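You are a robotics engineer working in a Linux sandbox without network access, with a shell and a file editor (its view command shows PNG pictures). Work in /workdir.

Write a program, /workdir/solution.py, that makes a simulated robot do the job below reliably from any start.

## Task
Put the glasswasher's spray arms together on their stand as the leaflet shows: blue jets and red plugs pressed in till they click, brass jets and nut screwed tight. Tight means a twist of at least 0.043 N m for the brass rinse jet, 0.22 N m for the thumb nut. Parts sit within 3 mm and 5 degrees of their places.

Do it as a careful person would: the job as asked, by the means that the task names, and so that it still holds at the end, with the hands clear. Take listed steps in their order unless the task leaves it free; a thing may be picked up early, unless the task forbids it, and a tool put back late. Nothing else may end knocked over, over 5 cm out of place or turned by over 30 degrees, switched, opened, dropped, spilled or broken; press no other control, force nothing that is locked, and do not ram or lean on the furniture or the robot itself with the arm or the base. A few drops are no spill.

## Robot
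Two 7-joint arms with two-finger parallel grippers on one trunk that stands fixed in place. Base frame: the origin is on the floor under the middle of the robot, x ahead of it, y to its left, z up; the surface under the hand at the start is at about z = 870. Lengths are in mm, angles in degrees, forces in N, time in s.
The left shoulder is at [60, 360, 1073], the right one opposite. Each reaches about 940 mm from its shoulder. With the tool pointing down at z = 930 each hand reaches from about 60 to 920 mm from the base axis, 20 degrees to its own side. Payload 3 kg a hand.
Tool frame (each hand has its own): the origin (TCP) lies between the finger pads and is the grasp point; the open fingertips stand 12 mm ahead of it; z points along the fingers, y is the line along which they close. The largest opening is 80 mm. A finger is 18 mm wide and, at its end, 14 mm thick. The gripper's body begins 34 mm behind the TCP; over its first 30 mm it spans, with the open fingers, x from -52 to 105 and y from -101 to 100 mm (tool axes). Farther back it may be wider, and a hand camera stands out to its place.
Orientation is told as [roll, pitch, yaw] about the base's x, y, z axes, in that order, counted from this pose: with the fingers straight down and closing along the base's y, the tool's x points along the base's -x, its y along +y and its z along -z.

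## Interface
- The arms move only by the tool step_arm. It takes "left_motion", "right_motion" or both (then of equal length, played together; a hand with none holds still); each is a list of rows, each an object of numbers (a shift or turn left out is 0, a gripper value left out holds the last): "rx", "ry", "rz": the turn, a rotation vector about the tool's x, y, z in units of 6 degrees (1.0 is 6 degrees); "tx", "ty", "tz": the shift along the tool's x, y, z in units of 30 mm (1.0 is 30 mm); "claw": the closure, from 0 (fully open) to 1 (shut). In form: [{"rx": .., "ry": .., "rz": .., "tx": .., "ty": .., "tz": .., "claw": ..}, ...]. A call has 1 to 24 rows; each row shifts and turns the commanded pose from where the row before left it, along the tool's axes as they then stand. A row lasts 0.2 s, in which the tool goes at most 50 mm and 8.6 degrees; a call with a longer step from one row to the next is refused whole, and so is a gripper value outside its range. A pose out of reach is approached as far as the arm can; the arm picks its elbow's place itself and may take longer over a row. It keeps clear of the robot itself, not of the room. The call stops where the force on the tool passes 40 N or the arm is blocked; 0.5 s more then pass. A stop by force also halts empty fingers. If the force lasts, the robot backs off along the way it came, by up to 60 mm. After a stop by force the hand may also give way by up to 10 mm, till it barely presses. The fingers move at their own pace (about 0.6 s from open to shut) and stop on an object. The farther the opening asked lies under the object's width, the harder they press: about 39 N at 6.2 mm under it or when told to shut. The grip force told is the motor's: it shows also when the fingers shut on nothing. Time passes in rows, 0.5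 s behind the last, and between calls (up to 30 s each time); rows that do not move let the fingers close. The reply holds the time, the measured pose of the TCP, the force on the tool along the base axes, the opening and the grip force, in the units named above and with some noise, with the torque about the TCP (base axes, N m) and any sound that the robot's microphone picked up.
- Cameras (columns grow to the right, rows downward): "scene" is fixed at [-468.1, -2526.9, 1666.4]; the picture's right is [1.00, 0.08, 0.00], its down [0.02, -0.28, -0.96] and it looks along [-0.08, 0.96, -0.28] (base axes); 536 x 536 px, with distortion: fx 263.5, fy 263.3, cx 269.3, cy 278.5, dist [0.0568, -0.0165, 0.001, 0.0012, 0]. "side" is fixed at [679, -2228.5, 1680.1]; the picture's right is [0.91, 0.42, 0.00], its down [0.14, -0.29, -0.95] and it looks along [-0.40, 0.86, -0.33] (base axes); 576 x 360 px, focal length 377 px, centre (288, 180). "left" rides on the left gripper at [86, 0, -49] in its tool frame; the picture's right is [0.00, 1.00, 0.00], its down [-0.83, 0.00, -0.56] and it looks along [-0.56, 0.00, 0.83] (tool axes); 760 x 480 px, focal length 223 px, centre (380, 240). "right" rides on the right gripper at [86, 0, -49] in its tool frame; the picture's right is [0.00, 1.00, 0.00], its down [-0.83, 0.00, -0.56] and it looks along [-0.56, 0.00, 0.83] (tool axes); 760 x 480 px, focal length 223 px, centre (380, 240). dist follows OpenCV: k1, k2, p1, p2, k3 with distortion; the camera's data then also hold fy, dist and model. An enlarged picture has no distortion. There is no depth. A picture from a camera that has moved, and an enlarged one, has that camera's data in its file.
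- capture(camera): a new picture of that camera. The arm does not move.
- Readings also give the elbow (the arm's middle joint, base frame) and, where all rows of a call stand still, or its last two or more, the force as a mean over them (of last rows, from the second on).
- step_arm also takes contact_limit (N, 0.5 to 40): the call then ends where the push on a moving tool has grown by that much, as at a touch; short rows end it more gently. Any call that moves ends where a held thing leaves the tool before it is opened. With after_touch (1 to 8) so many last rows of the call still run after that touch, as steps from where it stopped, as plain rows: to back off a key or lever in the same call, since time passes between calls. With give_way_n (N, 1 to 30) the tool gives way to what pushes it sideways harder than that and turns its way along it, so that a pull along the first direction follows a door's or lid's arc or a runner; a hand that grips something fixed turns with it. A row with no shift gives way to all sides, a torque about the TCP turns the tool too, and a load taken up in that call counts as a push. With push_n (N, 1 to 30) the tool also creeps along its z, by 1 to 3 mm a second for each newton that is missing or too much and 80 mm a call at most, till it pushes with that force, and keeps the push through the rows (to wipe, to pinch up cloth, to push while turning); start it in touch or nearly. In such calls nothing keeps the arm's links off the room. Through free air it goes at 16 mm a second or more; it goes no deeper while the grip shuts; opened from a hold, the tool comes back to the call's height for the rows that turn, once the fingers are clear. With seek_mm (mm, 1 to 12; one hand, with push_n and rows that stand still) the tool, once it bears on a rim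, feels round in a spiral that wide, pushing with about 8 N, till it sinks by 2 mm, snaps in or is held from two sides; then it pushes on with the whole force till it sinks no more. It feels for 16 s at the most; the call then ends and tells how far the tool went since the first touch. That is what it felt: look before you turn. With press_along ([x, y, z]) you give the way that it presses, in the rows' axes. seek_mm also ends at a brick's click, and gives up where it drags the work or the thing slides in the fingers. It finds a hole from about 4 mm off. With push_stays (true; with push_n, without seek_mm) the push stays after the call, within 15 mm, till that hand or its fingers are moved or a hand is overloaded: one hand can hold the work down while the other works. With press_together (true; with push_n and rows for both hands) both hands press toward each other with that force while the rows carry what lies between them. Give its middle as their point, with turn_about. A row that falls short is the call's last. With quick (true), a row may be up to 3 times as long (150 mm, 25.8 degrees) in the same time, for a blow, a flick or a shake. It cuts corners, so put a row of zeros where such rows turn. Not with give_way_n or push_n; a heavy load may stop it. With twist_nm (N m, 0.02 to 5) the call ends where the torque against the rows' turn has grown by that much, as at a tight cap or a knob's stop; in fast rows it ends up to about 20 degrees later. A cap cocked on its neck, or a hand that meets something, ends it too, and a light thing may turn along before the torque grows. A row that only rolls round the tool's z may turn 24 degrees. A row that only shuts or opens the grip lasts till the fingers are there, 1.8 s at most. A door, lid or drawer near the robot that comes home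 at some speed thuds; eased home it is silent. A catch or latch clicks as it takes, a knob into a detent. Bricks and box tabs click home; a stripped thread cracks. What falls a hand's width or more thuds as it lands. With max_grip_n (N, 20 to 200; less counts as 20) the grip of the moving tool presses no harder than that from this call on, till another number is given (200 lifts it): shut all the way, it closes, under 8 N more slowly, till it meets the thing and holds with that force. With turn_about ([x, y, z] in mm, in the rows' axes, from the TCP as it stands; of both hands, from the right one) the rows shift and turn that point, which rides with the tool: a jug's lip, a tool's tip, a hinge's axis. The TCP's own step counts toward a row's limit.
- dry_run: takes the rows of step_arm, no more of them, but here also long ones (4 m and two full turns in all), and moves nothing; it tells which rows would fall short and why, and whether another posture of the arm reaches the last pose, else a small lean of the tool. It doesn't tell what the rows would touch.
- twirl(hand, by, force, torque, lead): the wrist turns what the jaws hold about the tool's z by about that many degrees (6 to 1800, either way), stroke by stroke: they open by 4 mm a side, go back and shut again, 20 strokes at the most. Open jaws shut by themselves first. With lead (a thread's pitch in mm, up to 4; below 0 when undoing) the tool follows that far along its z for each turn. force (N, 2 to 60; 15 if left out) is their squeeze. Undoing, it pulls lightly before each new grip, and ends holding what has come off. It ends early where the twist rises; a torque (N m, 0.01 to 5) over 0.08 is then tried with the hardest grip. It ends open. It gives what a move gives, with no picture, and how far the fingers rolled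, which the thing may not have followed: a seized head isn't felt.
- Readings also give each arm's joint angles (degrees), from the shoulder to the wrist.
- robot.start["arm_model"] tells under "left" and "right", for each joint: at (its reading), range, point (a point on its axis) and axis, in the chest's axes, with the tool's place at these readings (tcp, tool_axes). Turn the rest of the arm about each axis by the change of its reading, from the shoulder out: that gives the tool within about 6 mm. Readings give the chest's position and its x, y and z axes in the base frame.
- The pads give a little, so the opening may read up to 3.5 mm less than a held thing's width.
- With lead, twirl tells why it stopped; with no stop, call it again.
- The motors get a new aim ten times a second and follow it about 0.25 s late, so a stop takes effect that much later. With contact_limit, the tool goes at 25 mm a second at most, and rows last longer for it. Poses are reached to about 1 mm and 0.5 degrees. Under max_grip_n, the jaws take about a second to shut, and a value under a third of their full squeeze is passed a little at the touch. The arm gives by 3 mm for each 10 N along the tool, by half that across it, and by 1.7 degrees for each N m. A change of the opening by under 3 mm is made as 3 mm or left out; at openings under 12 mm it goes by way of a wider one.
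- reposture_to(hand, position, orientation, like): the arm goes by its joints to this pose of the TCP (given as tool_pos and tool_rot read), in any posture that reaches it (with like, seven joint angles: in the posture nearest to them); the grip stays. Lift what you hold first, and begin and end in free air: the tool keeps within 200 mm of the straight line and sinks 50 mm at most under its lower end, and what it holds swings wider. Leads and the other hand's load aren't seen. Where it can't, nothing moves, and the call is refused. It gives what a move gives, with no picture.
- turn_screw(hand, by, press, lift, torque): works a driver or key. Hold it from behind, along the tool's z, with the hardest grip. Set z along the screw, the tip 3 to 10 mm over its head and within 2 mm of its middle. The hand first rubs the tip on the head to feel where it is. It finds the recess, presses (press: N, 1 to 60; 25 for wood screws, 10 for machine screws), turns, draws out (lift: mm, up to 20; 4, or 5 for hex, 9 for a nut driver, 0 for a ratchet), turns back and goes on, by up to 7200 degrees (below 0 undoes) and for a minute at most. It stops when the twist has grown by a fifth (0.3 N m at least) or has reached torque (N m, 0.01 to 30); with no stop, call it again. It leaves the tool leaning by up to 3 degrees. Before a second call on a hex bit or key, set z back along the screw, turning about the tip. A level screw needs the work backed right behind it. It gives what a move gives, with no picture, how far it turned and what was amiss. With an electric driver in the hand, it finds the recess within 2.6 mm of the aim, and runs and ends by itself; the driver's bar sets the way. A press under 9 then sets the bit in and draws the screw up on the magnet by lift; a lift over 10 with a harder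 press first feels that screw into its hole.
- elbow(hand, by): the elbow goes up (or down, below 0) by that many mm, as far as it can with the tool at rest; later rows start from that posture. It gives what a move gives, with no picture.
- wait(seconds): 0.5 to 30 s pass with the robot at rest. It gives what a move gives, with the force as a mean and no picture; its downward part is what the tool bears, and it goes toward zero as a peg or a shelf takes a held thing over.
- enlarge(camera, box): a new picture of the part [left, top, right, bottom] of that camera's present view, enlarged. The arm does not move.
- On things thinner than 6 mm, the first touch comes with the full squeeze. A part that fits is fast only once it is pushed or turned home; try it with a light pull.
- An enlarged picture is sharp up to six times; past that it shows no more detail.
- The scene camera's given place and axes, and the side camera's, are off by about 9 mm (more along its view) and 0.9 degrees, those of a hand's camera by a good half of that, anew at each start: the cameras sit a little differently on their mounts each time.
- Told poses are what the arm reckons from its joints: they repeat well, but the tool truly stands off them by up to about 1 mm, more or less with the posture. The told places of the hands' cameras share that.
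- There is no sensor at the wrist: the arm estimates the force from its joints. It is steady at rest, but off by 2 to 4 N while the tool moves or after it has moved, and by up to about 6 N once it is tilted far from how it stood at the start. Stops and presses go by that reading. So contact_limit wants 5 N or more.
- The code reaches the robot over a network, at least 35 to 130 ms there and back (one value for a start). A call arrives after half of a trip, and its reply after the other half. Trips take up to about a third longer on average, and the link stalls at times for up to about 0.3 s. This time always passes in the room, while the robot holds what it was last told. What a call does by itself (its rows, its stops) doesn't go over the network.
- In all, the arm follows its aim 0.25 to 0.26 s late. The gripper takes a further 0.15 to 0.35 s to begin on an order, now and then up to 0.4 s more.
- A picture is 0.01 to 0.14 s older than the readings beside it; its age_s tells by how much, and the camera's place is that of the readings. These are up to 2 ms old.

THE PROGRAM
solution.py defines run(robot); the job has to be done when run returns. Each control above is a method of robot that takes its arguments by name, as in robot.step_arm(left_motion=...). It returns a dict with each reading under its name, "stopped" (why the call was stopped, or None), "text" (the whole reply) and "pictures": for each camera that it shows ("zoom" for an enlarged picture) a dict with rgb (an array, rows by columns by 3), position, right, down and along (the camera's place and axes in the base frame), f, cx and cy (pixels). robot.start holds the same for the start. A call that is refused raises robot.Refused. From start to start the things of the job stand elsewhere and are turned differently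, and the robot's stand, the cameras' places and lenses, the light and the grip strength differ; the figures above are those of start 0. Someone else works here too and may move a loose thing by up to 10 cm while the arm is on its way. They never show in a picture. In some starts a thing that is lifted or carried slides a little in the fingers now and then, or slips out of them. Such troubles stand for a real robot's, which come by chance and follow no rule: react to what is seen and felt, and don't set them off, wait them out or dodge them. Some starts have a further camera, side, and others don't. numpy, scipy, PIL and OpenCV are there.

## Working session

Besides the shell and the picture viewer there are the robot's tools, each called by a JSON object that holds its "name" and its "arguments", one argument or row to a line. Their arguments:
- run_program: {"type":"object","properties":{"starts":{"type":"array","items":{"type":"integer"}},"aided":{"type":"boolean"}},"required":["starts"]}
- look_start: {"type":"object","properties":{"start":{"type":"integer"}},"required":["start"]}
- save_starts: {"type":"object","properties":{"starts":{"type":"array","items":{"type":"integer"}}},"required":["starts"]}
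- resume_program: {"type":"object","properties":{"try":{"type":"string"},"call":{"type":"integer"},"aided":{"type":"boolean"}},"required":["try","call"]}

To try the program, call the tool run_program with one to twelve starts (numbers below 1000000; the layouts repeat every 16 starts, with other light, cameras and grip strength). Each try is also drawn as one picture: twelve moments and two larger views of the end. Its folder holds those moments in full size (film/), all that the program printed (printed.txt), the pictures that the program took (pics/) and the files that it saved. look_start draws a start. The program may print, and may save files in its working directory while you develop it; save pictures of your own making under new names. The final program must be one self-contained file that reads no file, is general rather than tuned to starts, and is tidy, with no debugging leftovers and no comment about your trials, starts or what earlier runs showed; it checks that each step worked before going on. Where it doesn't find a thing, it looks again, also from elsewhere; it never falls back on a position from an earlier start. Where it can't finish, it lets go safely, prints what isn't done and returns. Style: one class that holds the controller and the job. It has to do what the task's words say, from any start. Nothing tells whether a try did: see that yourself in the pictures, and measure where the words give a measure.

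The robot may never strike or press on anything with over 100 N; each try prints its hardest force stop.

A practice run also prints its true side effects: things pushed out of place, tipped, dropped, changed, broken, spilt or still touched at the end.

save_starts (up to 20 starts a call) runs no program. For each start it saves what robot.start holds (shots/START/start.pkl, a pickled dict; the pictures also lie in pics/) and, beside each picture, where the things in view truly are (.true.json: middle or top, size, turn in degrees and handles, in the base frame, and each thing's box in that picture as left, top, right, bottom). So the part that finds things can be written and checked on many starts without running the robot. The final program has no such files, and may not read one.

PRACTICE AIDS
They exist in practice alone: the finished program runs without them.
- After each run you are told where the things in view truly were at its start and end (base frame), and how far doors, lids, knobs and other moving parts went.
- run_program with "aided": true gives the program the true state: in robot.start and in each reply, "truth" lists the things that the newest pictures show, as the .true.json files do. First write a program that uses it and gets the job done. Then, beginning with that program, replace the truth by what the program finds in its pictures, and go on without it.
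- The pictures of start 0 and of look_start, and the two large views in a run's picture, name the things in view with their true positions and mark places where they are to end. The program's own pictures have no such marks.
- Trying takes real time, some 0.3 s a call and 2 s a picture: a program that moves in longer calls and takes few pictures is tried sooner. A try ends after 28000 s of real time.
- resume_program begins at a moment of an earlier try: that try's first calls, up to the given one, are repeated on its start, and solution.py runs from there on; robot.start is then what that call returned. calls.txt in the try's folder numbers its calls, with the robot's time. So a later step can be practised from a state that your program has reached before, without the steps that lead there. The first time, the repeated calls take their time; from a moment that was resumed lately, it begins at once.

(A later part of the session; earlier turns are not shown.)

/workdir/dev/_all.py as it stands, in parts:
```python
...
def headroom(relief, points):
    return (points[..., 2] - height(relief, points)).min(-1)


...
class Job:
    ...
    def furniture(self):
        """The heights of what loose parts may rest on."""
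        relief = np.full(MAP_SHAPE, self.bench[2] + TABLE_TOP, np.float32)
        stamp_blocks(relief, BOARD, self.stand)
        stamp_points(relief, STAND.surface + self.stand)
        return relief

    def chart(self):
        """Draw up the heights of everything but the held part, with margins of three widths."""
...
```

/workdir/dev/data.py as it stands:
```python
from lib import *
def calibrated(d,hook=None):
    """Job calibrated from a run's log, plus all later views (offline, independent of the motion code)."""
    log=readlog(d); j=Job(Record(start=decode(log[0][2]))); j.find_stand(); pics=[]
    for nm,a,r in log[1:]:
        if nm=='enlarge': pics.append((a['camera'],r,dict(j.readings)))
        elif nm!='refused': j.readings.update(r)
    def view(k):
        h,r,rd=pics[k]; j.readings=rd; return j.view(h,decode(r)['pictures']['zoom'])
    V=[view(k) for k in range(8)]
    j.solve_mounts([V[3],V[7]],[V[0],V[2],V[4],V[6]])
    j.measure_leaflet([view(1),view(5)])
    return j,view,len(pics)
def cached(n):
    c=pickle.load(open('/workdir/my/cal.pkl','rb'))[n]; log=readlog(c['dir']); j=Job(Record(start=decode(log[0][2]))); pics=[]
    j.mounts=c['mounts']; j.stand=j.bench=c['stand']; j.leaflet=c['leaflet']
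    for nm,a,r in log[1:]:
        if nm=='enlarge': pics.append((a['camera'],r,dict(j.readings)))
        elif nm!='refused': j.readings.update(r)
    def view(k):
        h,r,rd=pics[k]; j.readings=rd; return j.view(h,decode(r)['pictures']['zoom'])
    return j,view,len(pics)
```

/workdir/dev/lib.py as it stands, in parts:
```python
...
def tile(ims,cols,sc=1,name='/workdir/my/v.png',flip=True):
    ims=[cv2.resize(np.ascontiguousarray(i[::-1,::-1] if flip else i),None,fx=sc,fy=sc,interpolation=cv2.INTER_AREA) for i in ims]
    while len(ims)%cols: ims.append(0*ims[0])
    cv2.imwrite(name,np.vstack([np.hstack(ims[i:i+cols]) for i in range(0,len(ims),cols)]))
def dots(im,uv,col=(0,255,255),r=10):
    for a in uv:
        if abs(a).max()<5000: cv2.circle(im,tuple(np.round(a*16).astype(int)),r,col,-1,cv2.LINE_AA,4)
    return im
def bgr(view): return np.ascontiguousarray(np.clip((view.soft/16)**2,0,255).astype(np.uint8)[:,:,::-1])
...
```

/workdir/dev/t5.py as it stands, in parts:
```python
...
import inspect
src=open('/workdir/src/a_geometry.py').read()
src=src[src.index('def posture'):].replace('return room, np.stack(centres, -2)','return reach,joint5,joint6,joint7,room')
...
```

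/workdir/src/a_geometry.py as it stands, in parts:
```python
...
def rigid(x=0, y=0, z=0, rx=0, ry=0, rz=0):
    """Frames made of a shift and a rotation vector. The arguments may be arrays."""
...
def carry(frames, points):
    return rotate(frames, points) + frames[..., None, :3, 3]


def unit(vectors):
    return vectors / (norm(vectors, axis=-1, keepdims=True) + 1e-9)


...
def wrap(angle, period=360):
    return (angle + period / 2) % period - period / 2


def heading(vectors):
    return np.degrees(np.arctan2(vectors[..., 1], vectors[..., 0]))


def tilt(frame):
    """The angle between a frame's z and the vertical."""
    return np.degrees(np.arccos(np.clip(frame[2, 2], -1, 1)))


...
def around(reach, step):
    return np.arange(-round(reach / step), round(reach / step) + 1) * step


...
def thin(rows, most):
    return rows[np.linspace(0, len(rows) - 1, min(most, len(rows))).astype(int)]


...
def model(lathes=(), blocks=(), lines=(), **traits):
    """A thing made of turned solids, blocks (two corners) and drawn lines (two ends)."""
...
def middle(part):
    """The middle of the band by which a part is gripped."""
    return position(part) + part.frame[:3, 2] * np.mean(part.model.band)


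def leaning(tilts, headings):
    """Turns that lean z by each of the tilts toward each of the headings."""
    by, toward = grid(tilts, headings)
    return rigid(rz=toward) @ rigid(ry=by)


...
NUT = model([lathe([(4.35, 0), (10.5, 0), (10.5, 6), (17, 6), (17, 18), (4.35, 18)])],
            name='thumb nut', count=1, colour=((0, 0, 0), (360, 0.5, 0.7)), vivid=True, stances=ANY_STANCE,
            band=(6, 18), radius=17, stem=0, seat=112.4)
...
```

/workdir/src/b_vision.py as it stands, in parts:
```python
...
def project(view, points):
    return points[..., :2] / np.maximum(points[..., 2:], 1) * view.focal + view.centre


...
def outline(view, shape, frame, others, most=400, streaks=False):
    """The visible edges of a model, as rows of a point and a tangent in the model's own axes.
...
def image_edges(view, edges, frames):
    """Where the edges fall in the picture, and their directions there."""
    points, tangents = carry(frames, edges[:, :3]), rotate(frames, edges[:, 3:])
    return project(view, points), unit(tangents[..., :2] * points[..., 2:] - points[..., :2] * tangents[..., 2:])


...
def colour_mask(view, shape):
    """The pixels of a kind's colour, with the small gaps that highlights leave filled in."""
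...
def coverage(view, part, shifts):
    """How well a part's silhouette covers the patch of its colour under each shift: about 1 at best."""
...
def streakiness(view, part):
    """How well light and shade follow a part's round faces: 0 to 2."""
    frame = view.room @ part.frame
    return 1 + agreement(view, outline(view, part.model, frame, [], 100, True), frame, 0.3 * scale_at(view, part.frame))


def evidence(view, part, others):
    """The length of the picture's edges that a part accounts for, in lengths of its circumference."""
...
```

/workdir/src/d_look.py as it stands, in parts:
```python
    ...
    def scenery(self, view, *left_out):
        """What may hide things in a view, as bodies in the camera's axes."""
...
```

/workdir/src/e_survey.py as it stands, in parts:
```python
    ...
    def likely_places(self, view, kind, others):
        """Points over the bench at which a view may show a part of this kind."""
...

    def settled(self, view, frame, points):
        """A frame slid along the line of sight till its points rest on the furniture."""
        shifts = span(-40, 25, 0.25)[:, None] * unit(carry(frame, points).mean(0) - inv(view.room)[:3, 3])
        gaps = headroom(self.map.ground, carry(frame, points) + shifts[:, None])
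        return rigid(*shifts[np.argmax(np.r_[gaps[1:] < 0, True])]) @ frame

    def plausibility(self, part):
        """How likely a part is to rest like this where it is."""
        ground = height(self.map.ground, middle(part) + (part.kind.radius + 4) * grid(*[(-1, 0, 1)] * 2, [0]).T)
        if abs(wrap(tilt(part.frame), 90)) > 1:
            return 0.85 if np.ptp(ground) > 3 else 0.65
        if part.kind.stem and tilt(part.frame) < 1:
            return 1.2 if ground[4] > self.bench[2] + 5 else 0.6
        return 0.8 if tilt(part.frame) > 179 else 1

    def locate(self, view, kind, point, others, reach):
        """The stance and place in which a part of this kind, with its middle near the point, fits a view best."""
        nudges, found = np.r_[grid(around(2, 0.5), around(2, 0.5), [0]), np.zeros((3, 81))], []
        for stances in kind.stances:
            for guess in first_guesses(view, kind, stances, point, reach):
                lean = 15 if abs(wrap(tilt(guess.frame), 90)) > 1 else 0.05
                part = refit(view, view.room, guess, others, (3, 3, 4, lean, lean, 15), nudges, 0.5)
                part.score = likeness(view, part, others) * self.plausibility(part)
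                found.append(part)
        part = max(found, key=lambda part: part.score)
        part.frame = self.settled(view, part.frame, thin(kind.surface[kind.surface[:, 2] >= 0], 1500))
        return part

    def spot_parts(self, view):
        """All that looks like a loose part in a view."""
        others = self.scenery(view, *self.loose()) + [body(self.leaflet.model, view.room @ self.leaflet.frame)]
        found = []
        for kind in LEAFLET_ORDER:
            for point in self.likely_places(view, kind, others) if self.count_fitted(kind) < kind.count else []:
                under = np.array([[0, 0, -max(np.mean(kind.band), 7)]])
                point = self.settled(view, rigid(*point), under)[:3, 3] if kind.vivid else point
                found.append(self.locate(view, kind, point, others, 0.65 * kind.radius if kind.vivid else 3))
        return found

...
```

View /workdir/my/v.png

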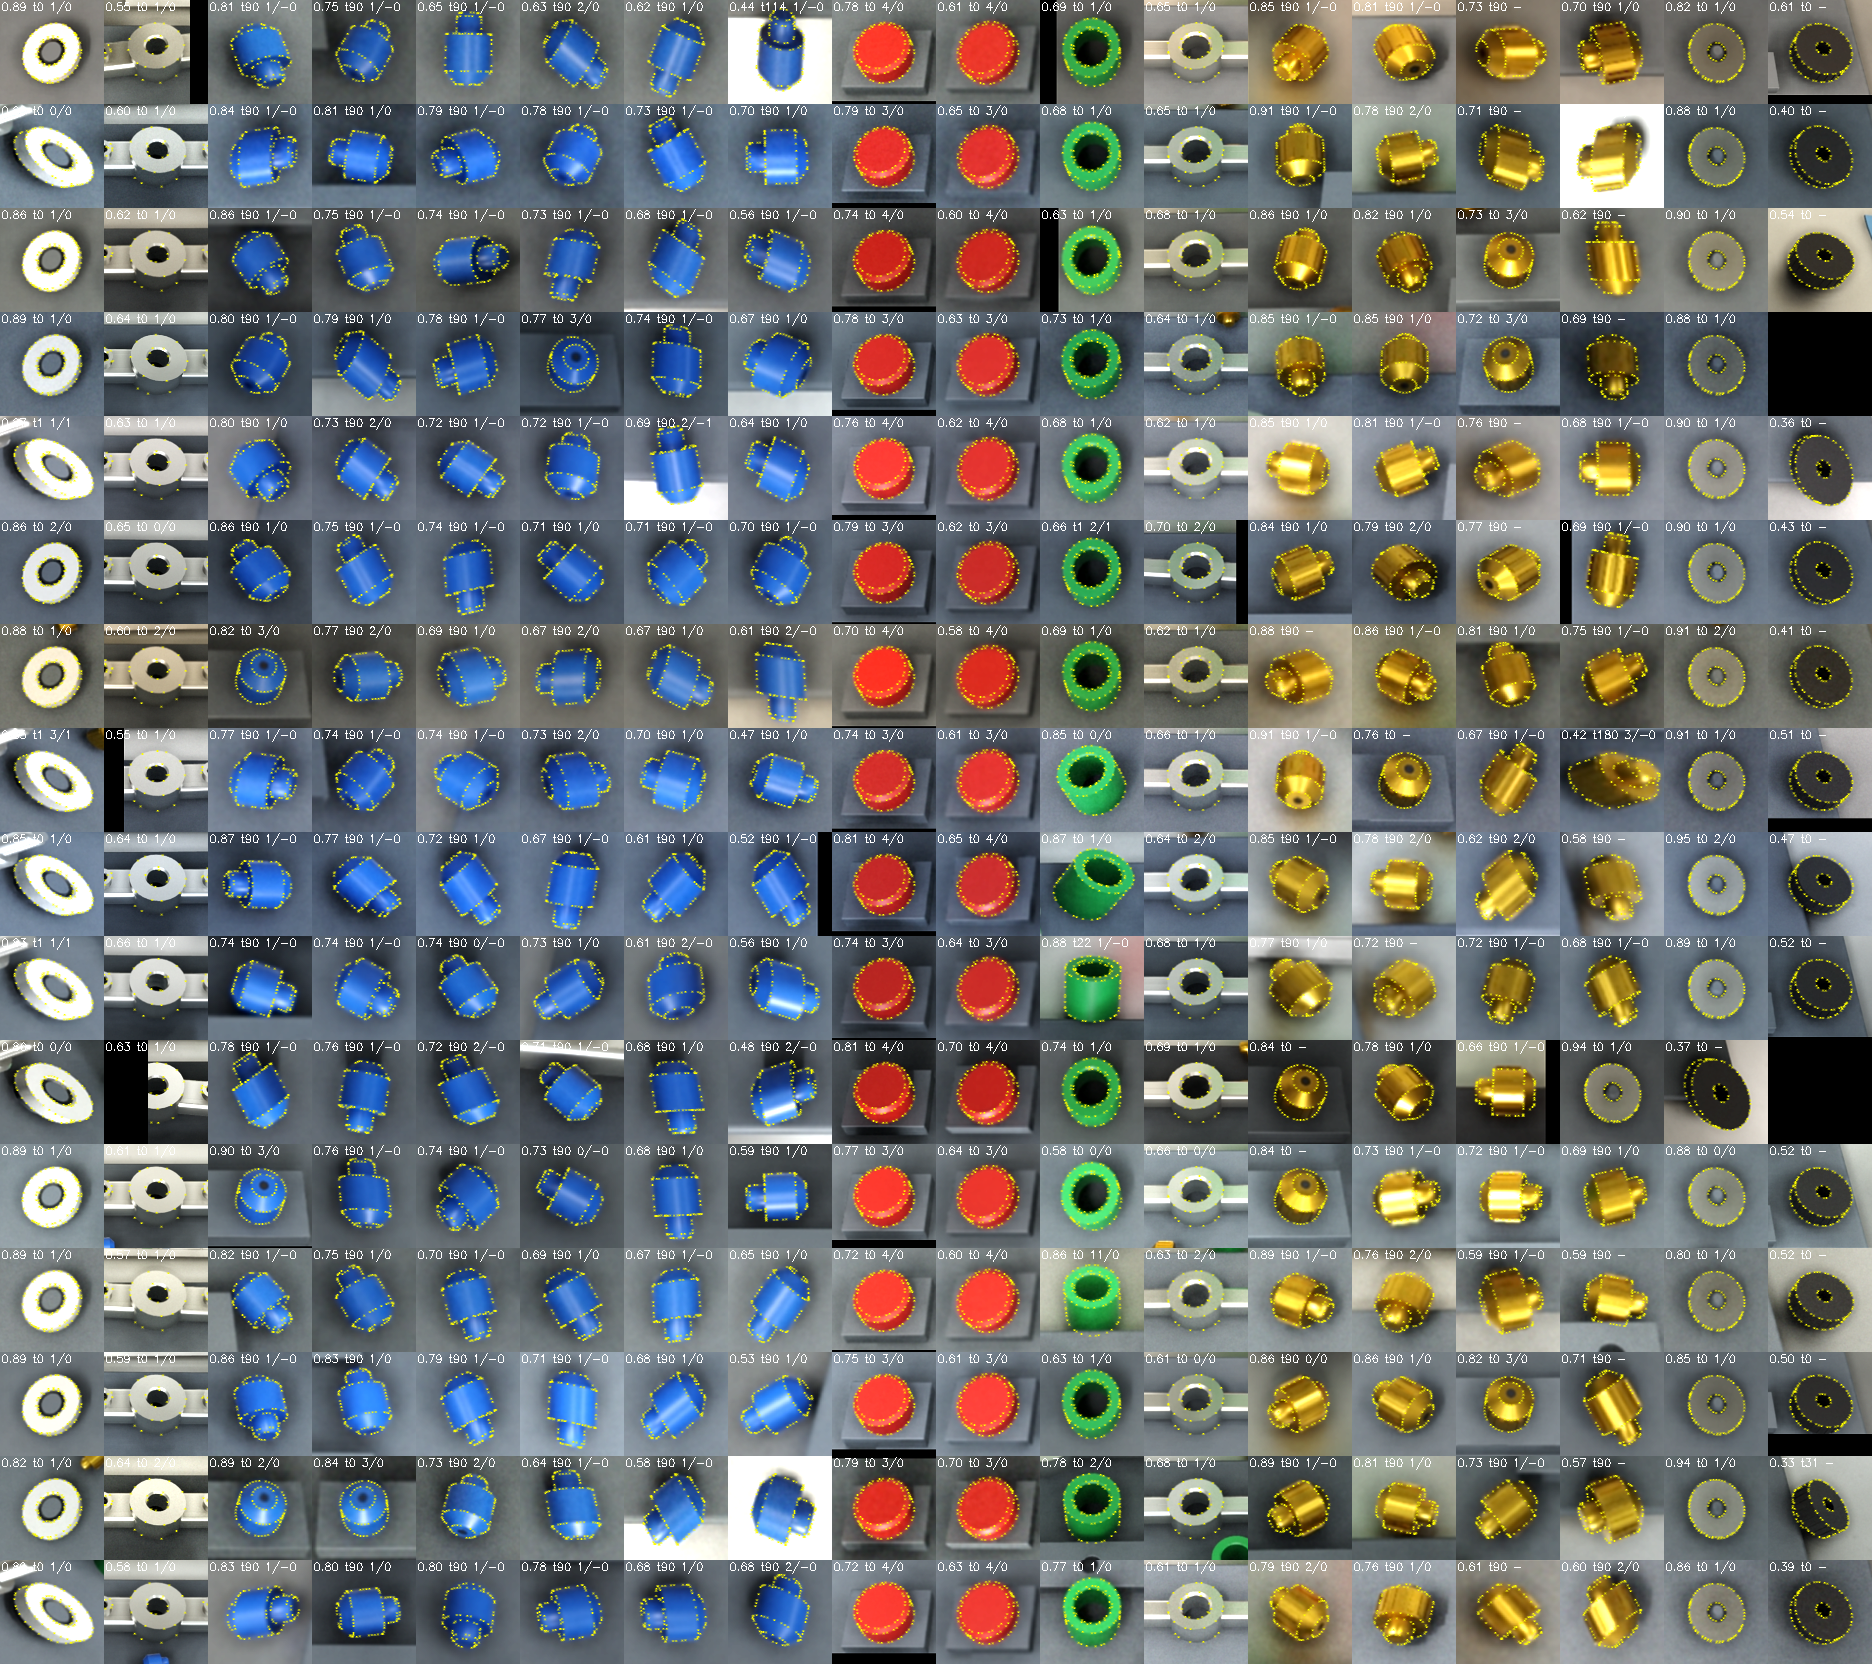

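```bash
cd /workdir && python - <<'EOF'
p='src/e_survey.py'; s=open(p).read()
a=s.index("    def settled"); b=s.index("    def plausibility")
s=s[:a]+'''    def drop(self, view, points):
        """The shortest shift along the line of sight that rests the points on the furniture."""
        steps = around(45, 0.25)
        shifts = steps[:, None] * unit(points.mean(0) - inv(view.room)[:3, 3])
        gaps = headroom(self.map.ground, points + shifts[:, None])
        lands = (gaps[:-1] >= 0) & (gaps[1:] < 0)
        return shifts[np.argmin(abs(steps[:-1]) + 100 * (gaps[:-1] > 1) + 1000 * ~lands)] * lands.any()

'''+s[b:]
s=s.replace("""        part.frame = self.settled(view, part.frame, thin(kind.surface[kind.surface[:, 2] >= 0], 1500))
""","""        points = carry(part.frame, thin(part.model.surface, 1500))
        if not askew(part):
            points = np.array([[*middle(part)[:2], points[:, 2].min()]])
        part.frame = rigid(*self.drop(view, points)) @ part.frame
""")
s=s.replace("""                under = np.array([[0, 0, -max(np.mean(kind.band), 7)]])
                point = self.settled(view, rigid(*point), under)[:3, 3] if kind.vivid else point
""","""                point = point + self.drop(view, point[None] - [0, 0, max(np.mean(kind.band), 7 * kind.vivid)])
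""")
s=s.replace("if abs(wrap(tilt(part.frame), 90)) > 1:","if askew(part):").replace("lean = 15 if abs(wrap(tilt(guess.frame), 90)) > 1 else 0.05","lean = 15 if askew(guess) else 0.05")
s=s.replace("tilt(part.frame) < 1:","tilt(part.frame) < 90 - 45:").replace("90 - 45","45").replace("tilt(part.frame) > 179","tilt(part.frame) > 135")
open(p,'w').write(s)
p='src/a_geometry.py'; s=open(p).read()
s=s.replace("def leaning(",'''def askew(part):
    """Tell whether a part neither stands nor lies squarely."""
    return abs(wrap(tilt(part.frame), 90)) > 5


def leaning(''')
open(p,'w').write(s)
EOF
cat > dev/t18.py <<'EOF'
from data import *
import lib
ims=[]
for n,ks in ((3,(10,12,13,14,15)),(14,(8,10,12,13,14,15))):
  j,view,N=cached(n); j.chart()
  for k in ks:
    v=view(k); others=j.scenery(v)
    for point in j.likely_places(v,NUT,others):
        p=j.locate(v,NUT,point,others,11)
        if p.score<.05 or middle(p)[0]>j.stand[0]+200: continue
        print(n,k,(middle(p)-j.stand).round(),round(tilt(p.frame)),round(heading(p.frame[:3,2])),'score',p.score,evidence(v,p,others),coverage(v,p,np.zeros((1,3))),streakiness(v,p),j.plausibility(p))
        q=carry(v.room,middle(p)[None]); c=project(v,q)[0]; kk=110/(32*v.focal/q[0,2]); M=np.array([[-kk,0,110+kk*c[0]],[0,-kk,110+kk*c[1]]])
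        im=np.clip(cv2.warpAffine(bgr(v),M,(220,220),flags=cv2.INTER_CUBIC)*2.,0,255).astype(np.uint8); m=cv2.cvtColor(cv2.warpAffine(colour_mask(v,NUT).astype(np.uint8)*128,M,(220,220)),cv2.COLOR_GRAY2BGR)
        e=outline(v,NUT,v.room@p.frame,[]); dots(m,image_edges(v,e,v.room@p.frame)[0]@M[:,:2].T+M[:,2],r=10); ims.append(np.vstack([im,m]))
tile(ims,8,1,flip=False)
EOF
cd dev; python t18.py
```

```text
3 10 [  91. -366.    9.] 90 -73 score 0.23524274425595468 0.4404738625231962 [0.67] 1.029233725432784 1
3 12 [  92. -370.    8.] 28 -101 score 0.39672178746462394 0.8388368060910568 [0.82] 1.2116556132393277 0.85
3 13 [-359. -323.    9.] 90 -164 score 0.1313546866410069 0.28102114177121895 [0.51] 1.014371155933243 1
3 13 [-354. -301.    9.] 90 0 score 0.06395781984210203 0.16841786326457817 [0.32] 1.000820534709238 1
3 13 [-358. -335.    9.] 90 -167 score 0.1480488507506477 0.31950354230277955 [0.5] 1.0619514078384298 1
14 10 [  91. -372.    8.] 31 -88 score 0.3622277337475743 1.1228117345725512 [0.69] 1.0222951683985393 0.85
14 12 [  91. -370.    8.] 31 -88 score 0.38924493679047845 0.9816314832340909 [0.84] 1.0962891958705563 0.85
14 14 [ 114. -211.   17.] 90 149 score 0.06570593585747901 0.15628520211303523 [0.31] 0.9809349425281629 1
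```

View /workdir/my/v.png

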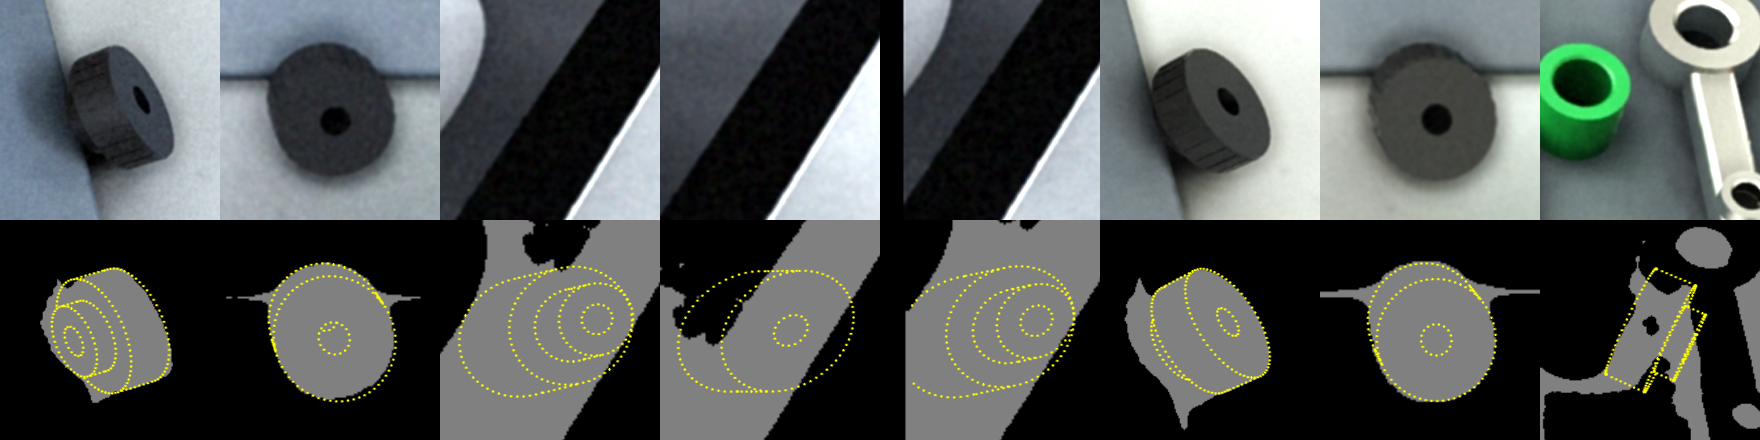

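```bash
cd /workdir && grep -h -i "twirl\|rolled\|snap" runs/0*/printed.txt | cut -c1-330 | tail -32; cat dev/e6.py | head -50
```

```text
[707.7  71.2 972.6  -0.3  -0.4   0. ] [-4.8, 4.2, 17.2] None {'time_s': 125.0, 'heard': 'snap'}
[ 704.3  -37.6 1003.8   -0.1   -0.4   -0.6] [-0.7, 0.8, 0.0] [-0.02, -0.19, 0.08] 24.0 None {'time_s': 302.4, 'fingers rolled': 720.0, 'strokes': 6}
['time_s: 302.4', 'fingers rolled: 720.0', 'strokes: 6']
[ 704.5  -38.4 1003.1   -0.5   -0.3   57.2] [0.3, 2.0, 0.3] [-0.25, -0.08, 0.09] 24.0 the twist at the wrist rose to the torque asked for {'time_s': 337.7, 'fingers rolled': 341.0, 'strokes': 4}
['time_s: 337.7', 'fingers rolled: 341.0', 'strokes: 4', 'stopped: the twist at the wrist rose to the torque asked for']
[ 704.4  -38.3 1003.4   -0.2   -0.4   49.8] [0.5, 0.6, 0.3] [-0.12, -0.07, 0.09] 24.0 the twist at the wrist rose to the torque asked for {'time_s': 349.8, 'fingers rolled': 2.0, 'strokes': 2}
['time_s: 349.8', 'fingers rolled: 2.0', 'strokes: 2', 'stopped: the twist at the wrist rose to the torque asked for']
[ 705.5   24.4 1016.1    0.3    0.2  -70.6] [-1.1, 1.0, -0.6] [-0.01, -0.12, 0.01] 51.3 None {'time_s': 453.3, 'fingers rolled': 970.0, 'strokes': 6}
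[ 705.7   23.8 1012.6    0.5    0.   -70.9] [0.0, 3.4, -1.1] [-0.34, -0.08, 0.1] 51.3 None {'time_s': 518.8, 'fingers rolled': 900.0, 'strokes': 6}
[ 706.    23.8 1011.    -0.2   -0.6   27.4] [-0.8, 2.1, 0.3] [-0.18, -0.14, 0.09] 51.6 the twist at the wrist rose to the torque asked for {'time_s': 556.8, 'fingers rolled': 311.0, 'strokes': 4}
[610.5 123.4 960.9   0.1  -0.5 -20. ] [-4.7, 6.2, 19.2] None {'time_s': 273.4, 'heard': 'snap'}
[ 703.7  -38.6 1003.5    0.3   -0.6   31. ] [1.1, 0.3, -1.6] [0.06, 0.16, 0.08] 24.0 None {'time_s': 368.9, 'fingers rolled': 510.0, 'strokes': 10}
[ 703.8  -38.6 1002.7    0.3   -0.4   30.6] [-1.1, 1.0, 1.8] [-0.13, -0.08, 0.09] 24.0 None {'time_s': 384.8, 'fingers rolled': 120.0, 'strokes': 3}
[ 703.3  -37.9 1002.2    0.3   -0.5   30.5] [0.3, 1.8, 0.1] [-0.22, -0.06, 0.07] 24.0 None {'time_s': 401.0, 'fingers rolled': 120.0, 'strokes': 3}
[ 702.9  -38.3 1002.     0.5   -0.9   30.4] [1.7, 2.2, -1.0] [-0.06, 0.22, 0.05] 24.0 None {'time_s': 416.9, 'fingers rolled': 120.0, 'strokes': 3}
[ 703.1  -37.6 1001.1    0.7   -1.    30.1] [0.0, 0.7, -0.7] [-0.02, -0.03, 0.05] 24.0 None {'time_s': 432.8, 'fingers rolled': 120.0, 'strokes': 3}
[ 700.7  -36.3 1001.2    0.5   -0.7   30.1] [0.8, 1.2, -0.3] [-0.15, -0.06, 0.16] 23.2 None {'time_s': 448.7, 'fingers rolled': 120.0, 'strokes': 3}
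[ 692.6  -26.1 1004.5    0.4   -1.    12.4] [0.1, 0.7, -1.2] [-0.03, 0.04, 0.03] 44.0 None {'time_s': 501.4, 'fingers rolled': 120.0, 'strokes': 6}
[ 692.7  -27.  1002.2    0.7   -0.9  -10.3] [-0.2, 1.4, -1.2] [-0.08, -0.14, 0.09] 0.0 the grip shut on nothing {'time_s': 518.0, 'fingers rolled': 21.0, 'strokes': 1}
BRASS=[(0,-5.5),(3,-5.5),(4,-4.3),(4,0),(7.5,0),(7.5,10),(4,13.5),(0,13.5)]
def shot(b,h,P,zz,n):
    b.z(h,P,zz,n); return load(n+'.pkl')
def fit(pics,parts,pose,x0,sig,Ls,name):
    X=np.array(x0,float)
    for L in Ls:
        obs=[observe(p,parts,inv(cam(p))@pose(X),L) for p in pics]
        def res(x):
            o=[(x-x0)/sig*3]
            for k,p in enumerate(pics):
                M=inv(cam(p))@pose(x)
                for part,E,q,nn,w,uv in obs[k]:
                    r=((px(p,app(M,part.points(E)[0]))-q)*nn).sum(1); o.append(w*r/(1+(r/(L/4))**2)**.35)
            return np.concatenate(o)
        X=least_squares(res,X,max_nfev=8).x
    cv2.imwrite(name+'f.png',draw(pics[0],observe(pics[0],parts,inv(cam(pics[0]))@pose(X),3))); print('fit',name,X); return X
def narrow(b,h,P,name,g=90):
    p=shot(b,h,P,2,name)
    hub=[(8.5,0),(17,0),(17,16),(10,16),(8.5,14.5)]; sock=[(4.35,11),(7.5,11),(7.5,18.7),(5,18.7),(4.35,18)]
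    parts=[Lathe(hub,skip=(0,1))]+[Lathe(sock,(s*d,0,0),skip=(0,1)) for s in(1,-1) for d in (62,132)]
    pose=lambda x:T(rv([0,0,x[3]])@rv([0,x[4],0]),x[:3])
    return pose(fit([p],parts,pose,np.array([705.3,25,970,g,0]),np.array([.2,.2,.2,3,3]),(16,10,6,4,3),name))
def show(b,h,o): print(b.state(h),b.last[h+'_force'],b.last[h+'_wrist_torque'],b.last[h+'_gripper_width'],o['stopped'],b.extra(o))
def run(robot):
    b=X(robot); S=np.array([705.3,25.0]); h='left'
    b.grip(h,32); b.mv(h,[715,325,1000,0,0,-20]); b.mv(h,[715,325,925]); b.z(h,[715,325,887],2.5,'p0'); b.mv(h,[715,325,901],contact_limit=6); b.grip(h,5)
    K=np.array([705.6-136*.7071,24.3+136*.7071,949.3])
    b.mv(h,[715,325,1000]); b.mv(h,[K[0],K[1],1000,0,0,-20]); b.mv(h,[K[0],K[1],K[2]+14+12]); p=shot(b,h,K+[0,0,8],3,'p1')
    hub=[(8.3,0),(22.9,0),(22.9,22.2),(9.9,22.2),(8.3,20.7)]; sock=[(4.3,15),(8.5,15),(8.5,23.2),(5.3,23.2),(4.3,22.3)]; ps=[(6.7,15),(11,15),(11,23.2),(7.6,23.2),(6.7,22.3)]
    parts=[Lathe(sock,(d,0,0),skip=(0,1)) for d in (75.5,105.5)]+[Lathe(ps,(136,0,0),skip=(0,1))]
    pose=lambda x:T(rv([0,0,x[3]]),x[:3]); x=fit([p],parts,pose,np.array([705.5,24.5,926,135]),np.array([.3,.3,.2,2]),(20,14,10,6,4,3),'p1'); K=app(pose(x),[136,0,23.2])
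    b.mv(h,[K[0],K[1],K[2]+14+9]); b.mv(h,[K[0],K[1],K[2]+15.5],mm=1.5); b.grip(h,30); b.z(h,K,4,'p2'); b.mv(h,[K[0],K[1],K[2]+45]); b.grip(h,0); b.mv(h,[K[0],K[1],K[2]+26])
    b.call('step_arm',left_motion=[dict(tz=5/30)]*3)
    for i in range(14):
        o=b.call('step_arm',left_motion=[dict(tz=2/30)])
        print(b.state(h),b.last[h+'_force'],o['stopped'],b.extra(o))
        if b.last[h+'_force'][2]>33 or o['stopped'] or 'heard' in o: break
    b.tr('wide'); b.call('step_arm',left_motion=[dict(tz=-10/30)]*7); b.z(h,K,4,'p3'); b.tr('wide','plug')
    b.mv(h,[560,250,1050,0,-30,-40]); b.mv(h,[560,250,1045]); p,R=b.pose(h); rs=np.random.RandomState(0)
    for i in range(16):
        d=rs.uniform(-1,1,3)*[1.5,1.5,12] if i%2 else rs.uniform(-1,1,3)*[15,15,20]; n=[1,3,6][i%3]; t=R.T@d/30/n; p=p+d
        b.call('step_arm',left_motion=[dict(tx=t[0],ty=t[1],tz=t[2])]*n); print('dead',n,d,b.pose(h)[0]-p)
    b.mv(h,[400,330,1150,0,0,0])
    h='right'; K=np.array([705.1,-37.2,988.5])
    b.grip(h,24); b.mv(h,[K[0],K[1],1020,0,0,0]); b.mv(h,[K[0],K[1],1005.5],contact_limit=6)
    for tq in (0.045,0.065,0.08,0.11,0.15,0.2,0.28,0.4):
        o=b.call('twirl',hand=h,by=1500 if tq<.05 else 120,force=15,torque=tq,lead=1.25); print(tq); show(b,h,o)
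        if 'heard' in o: break
    b.z(h,K,4,'p4')
```

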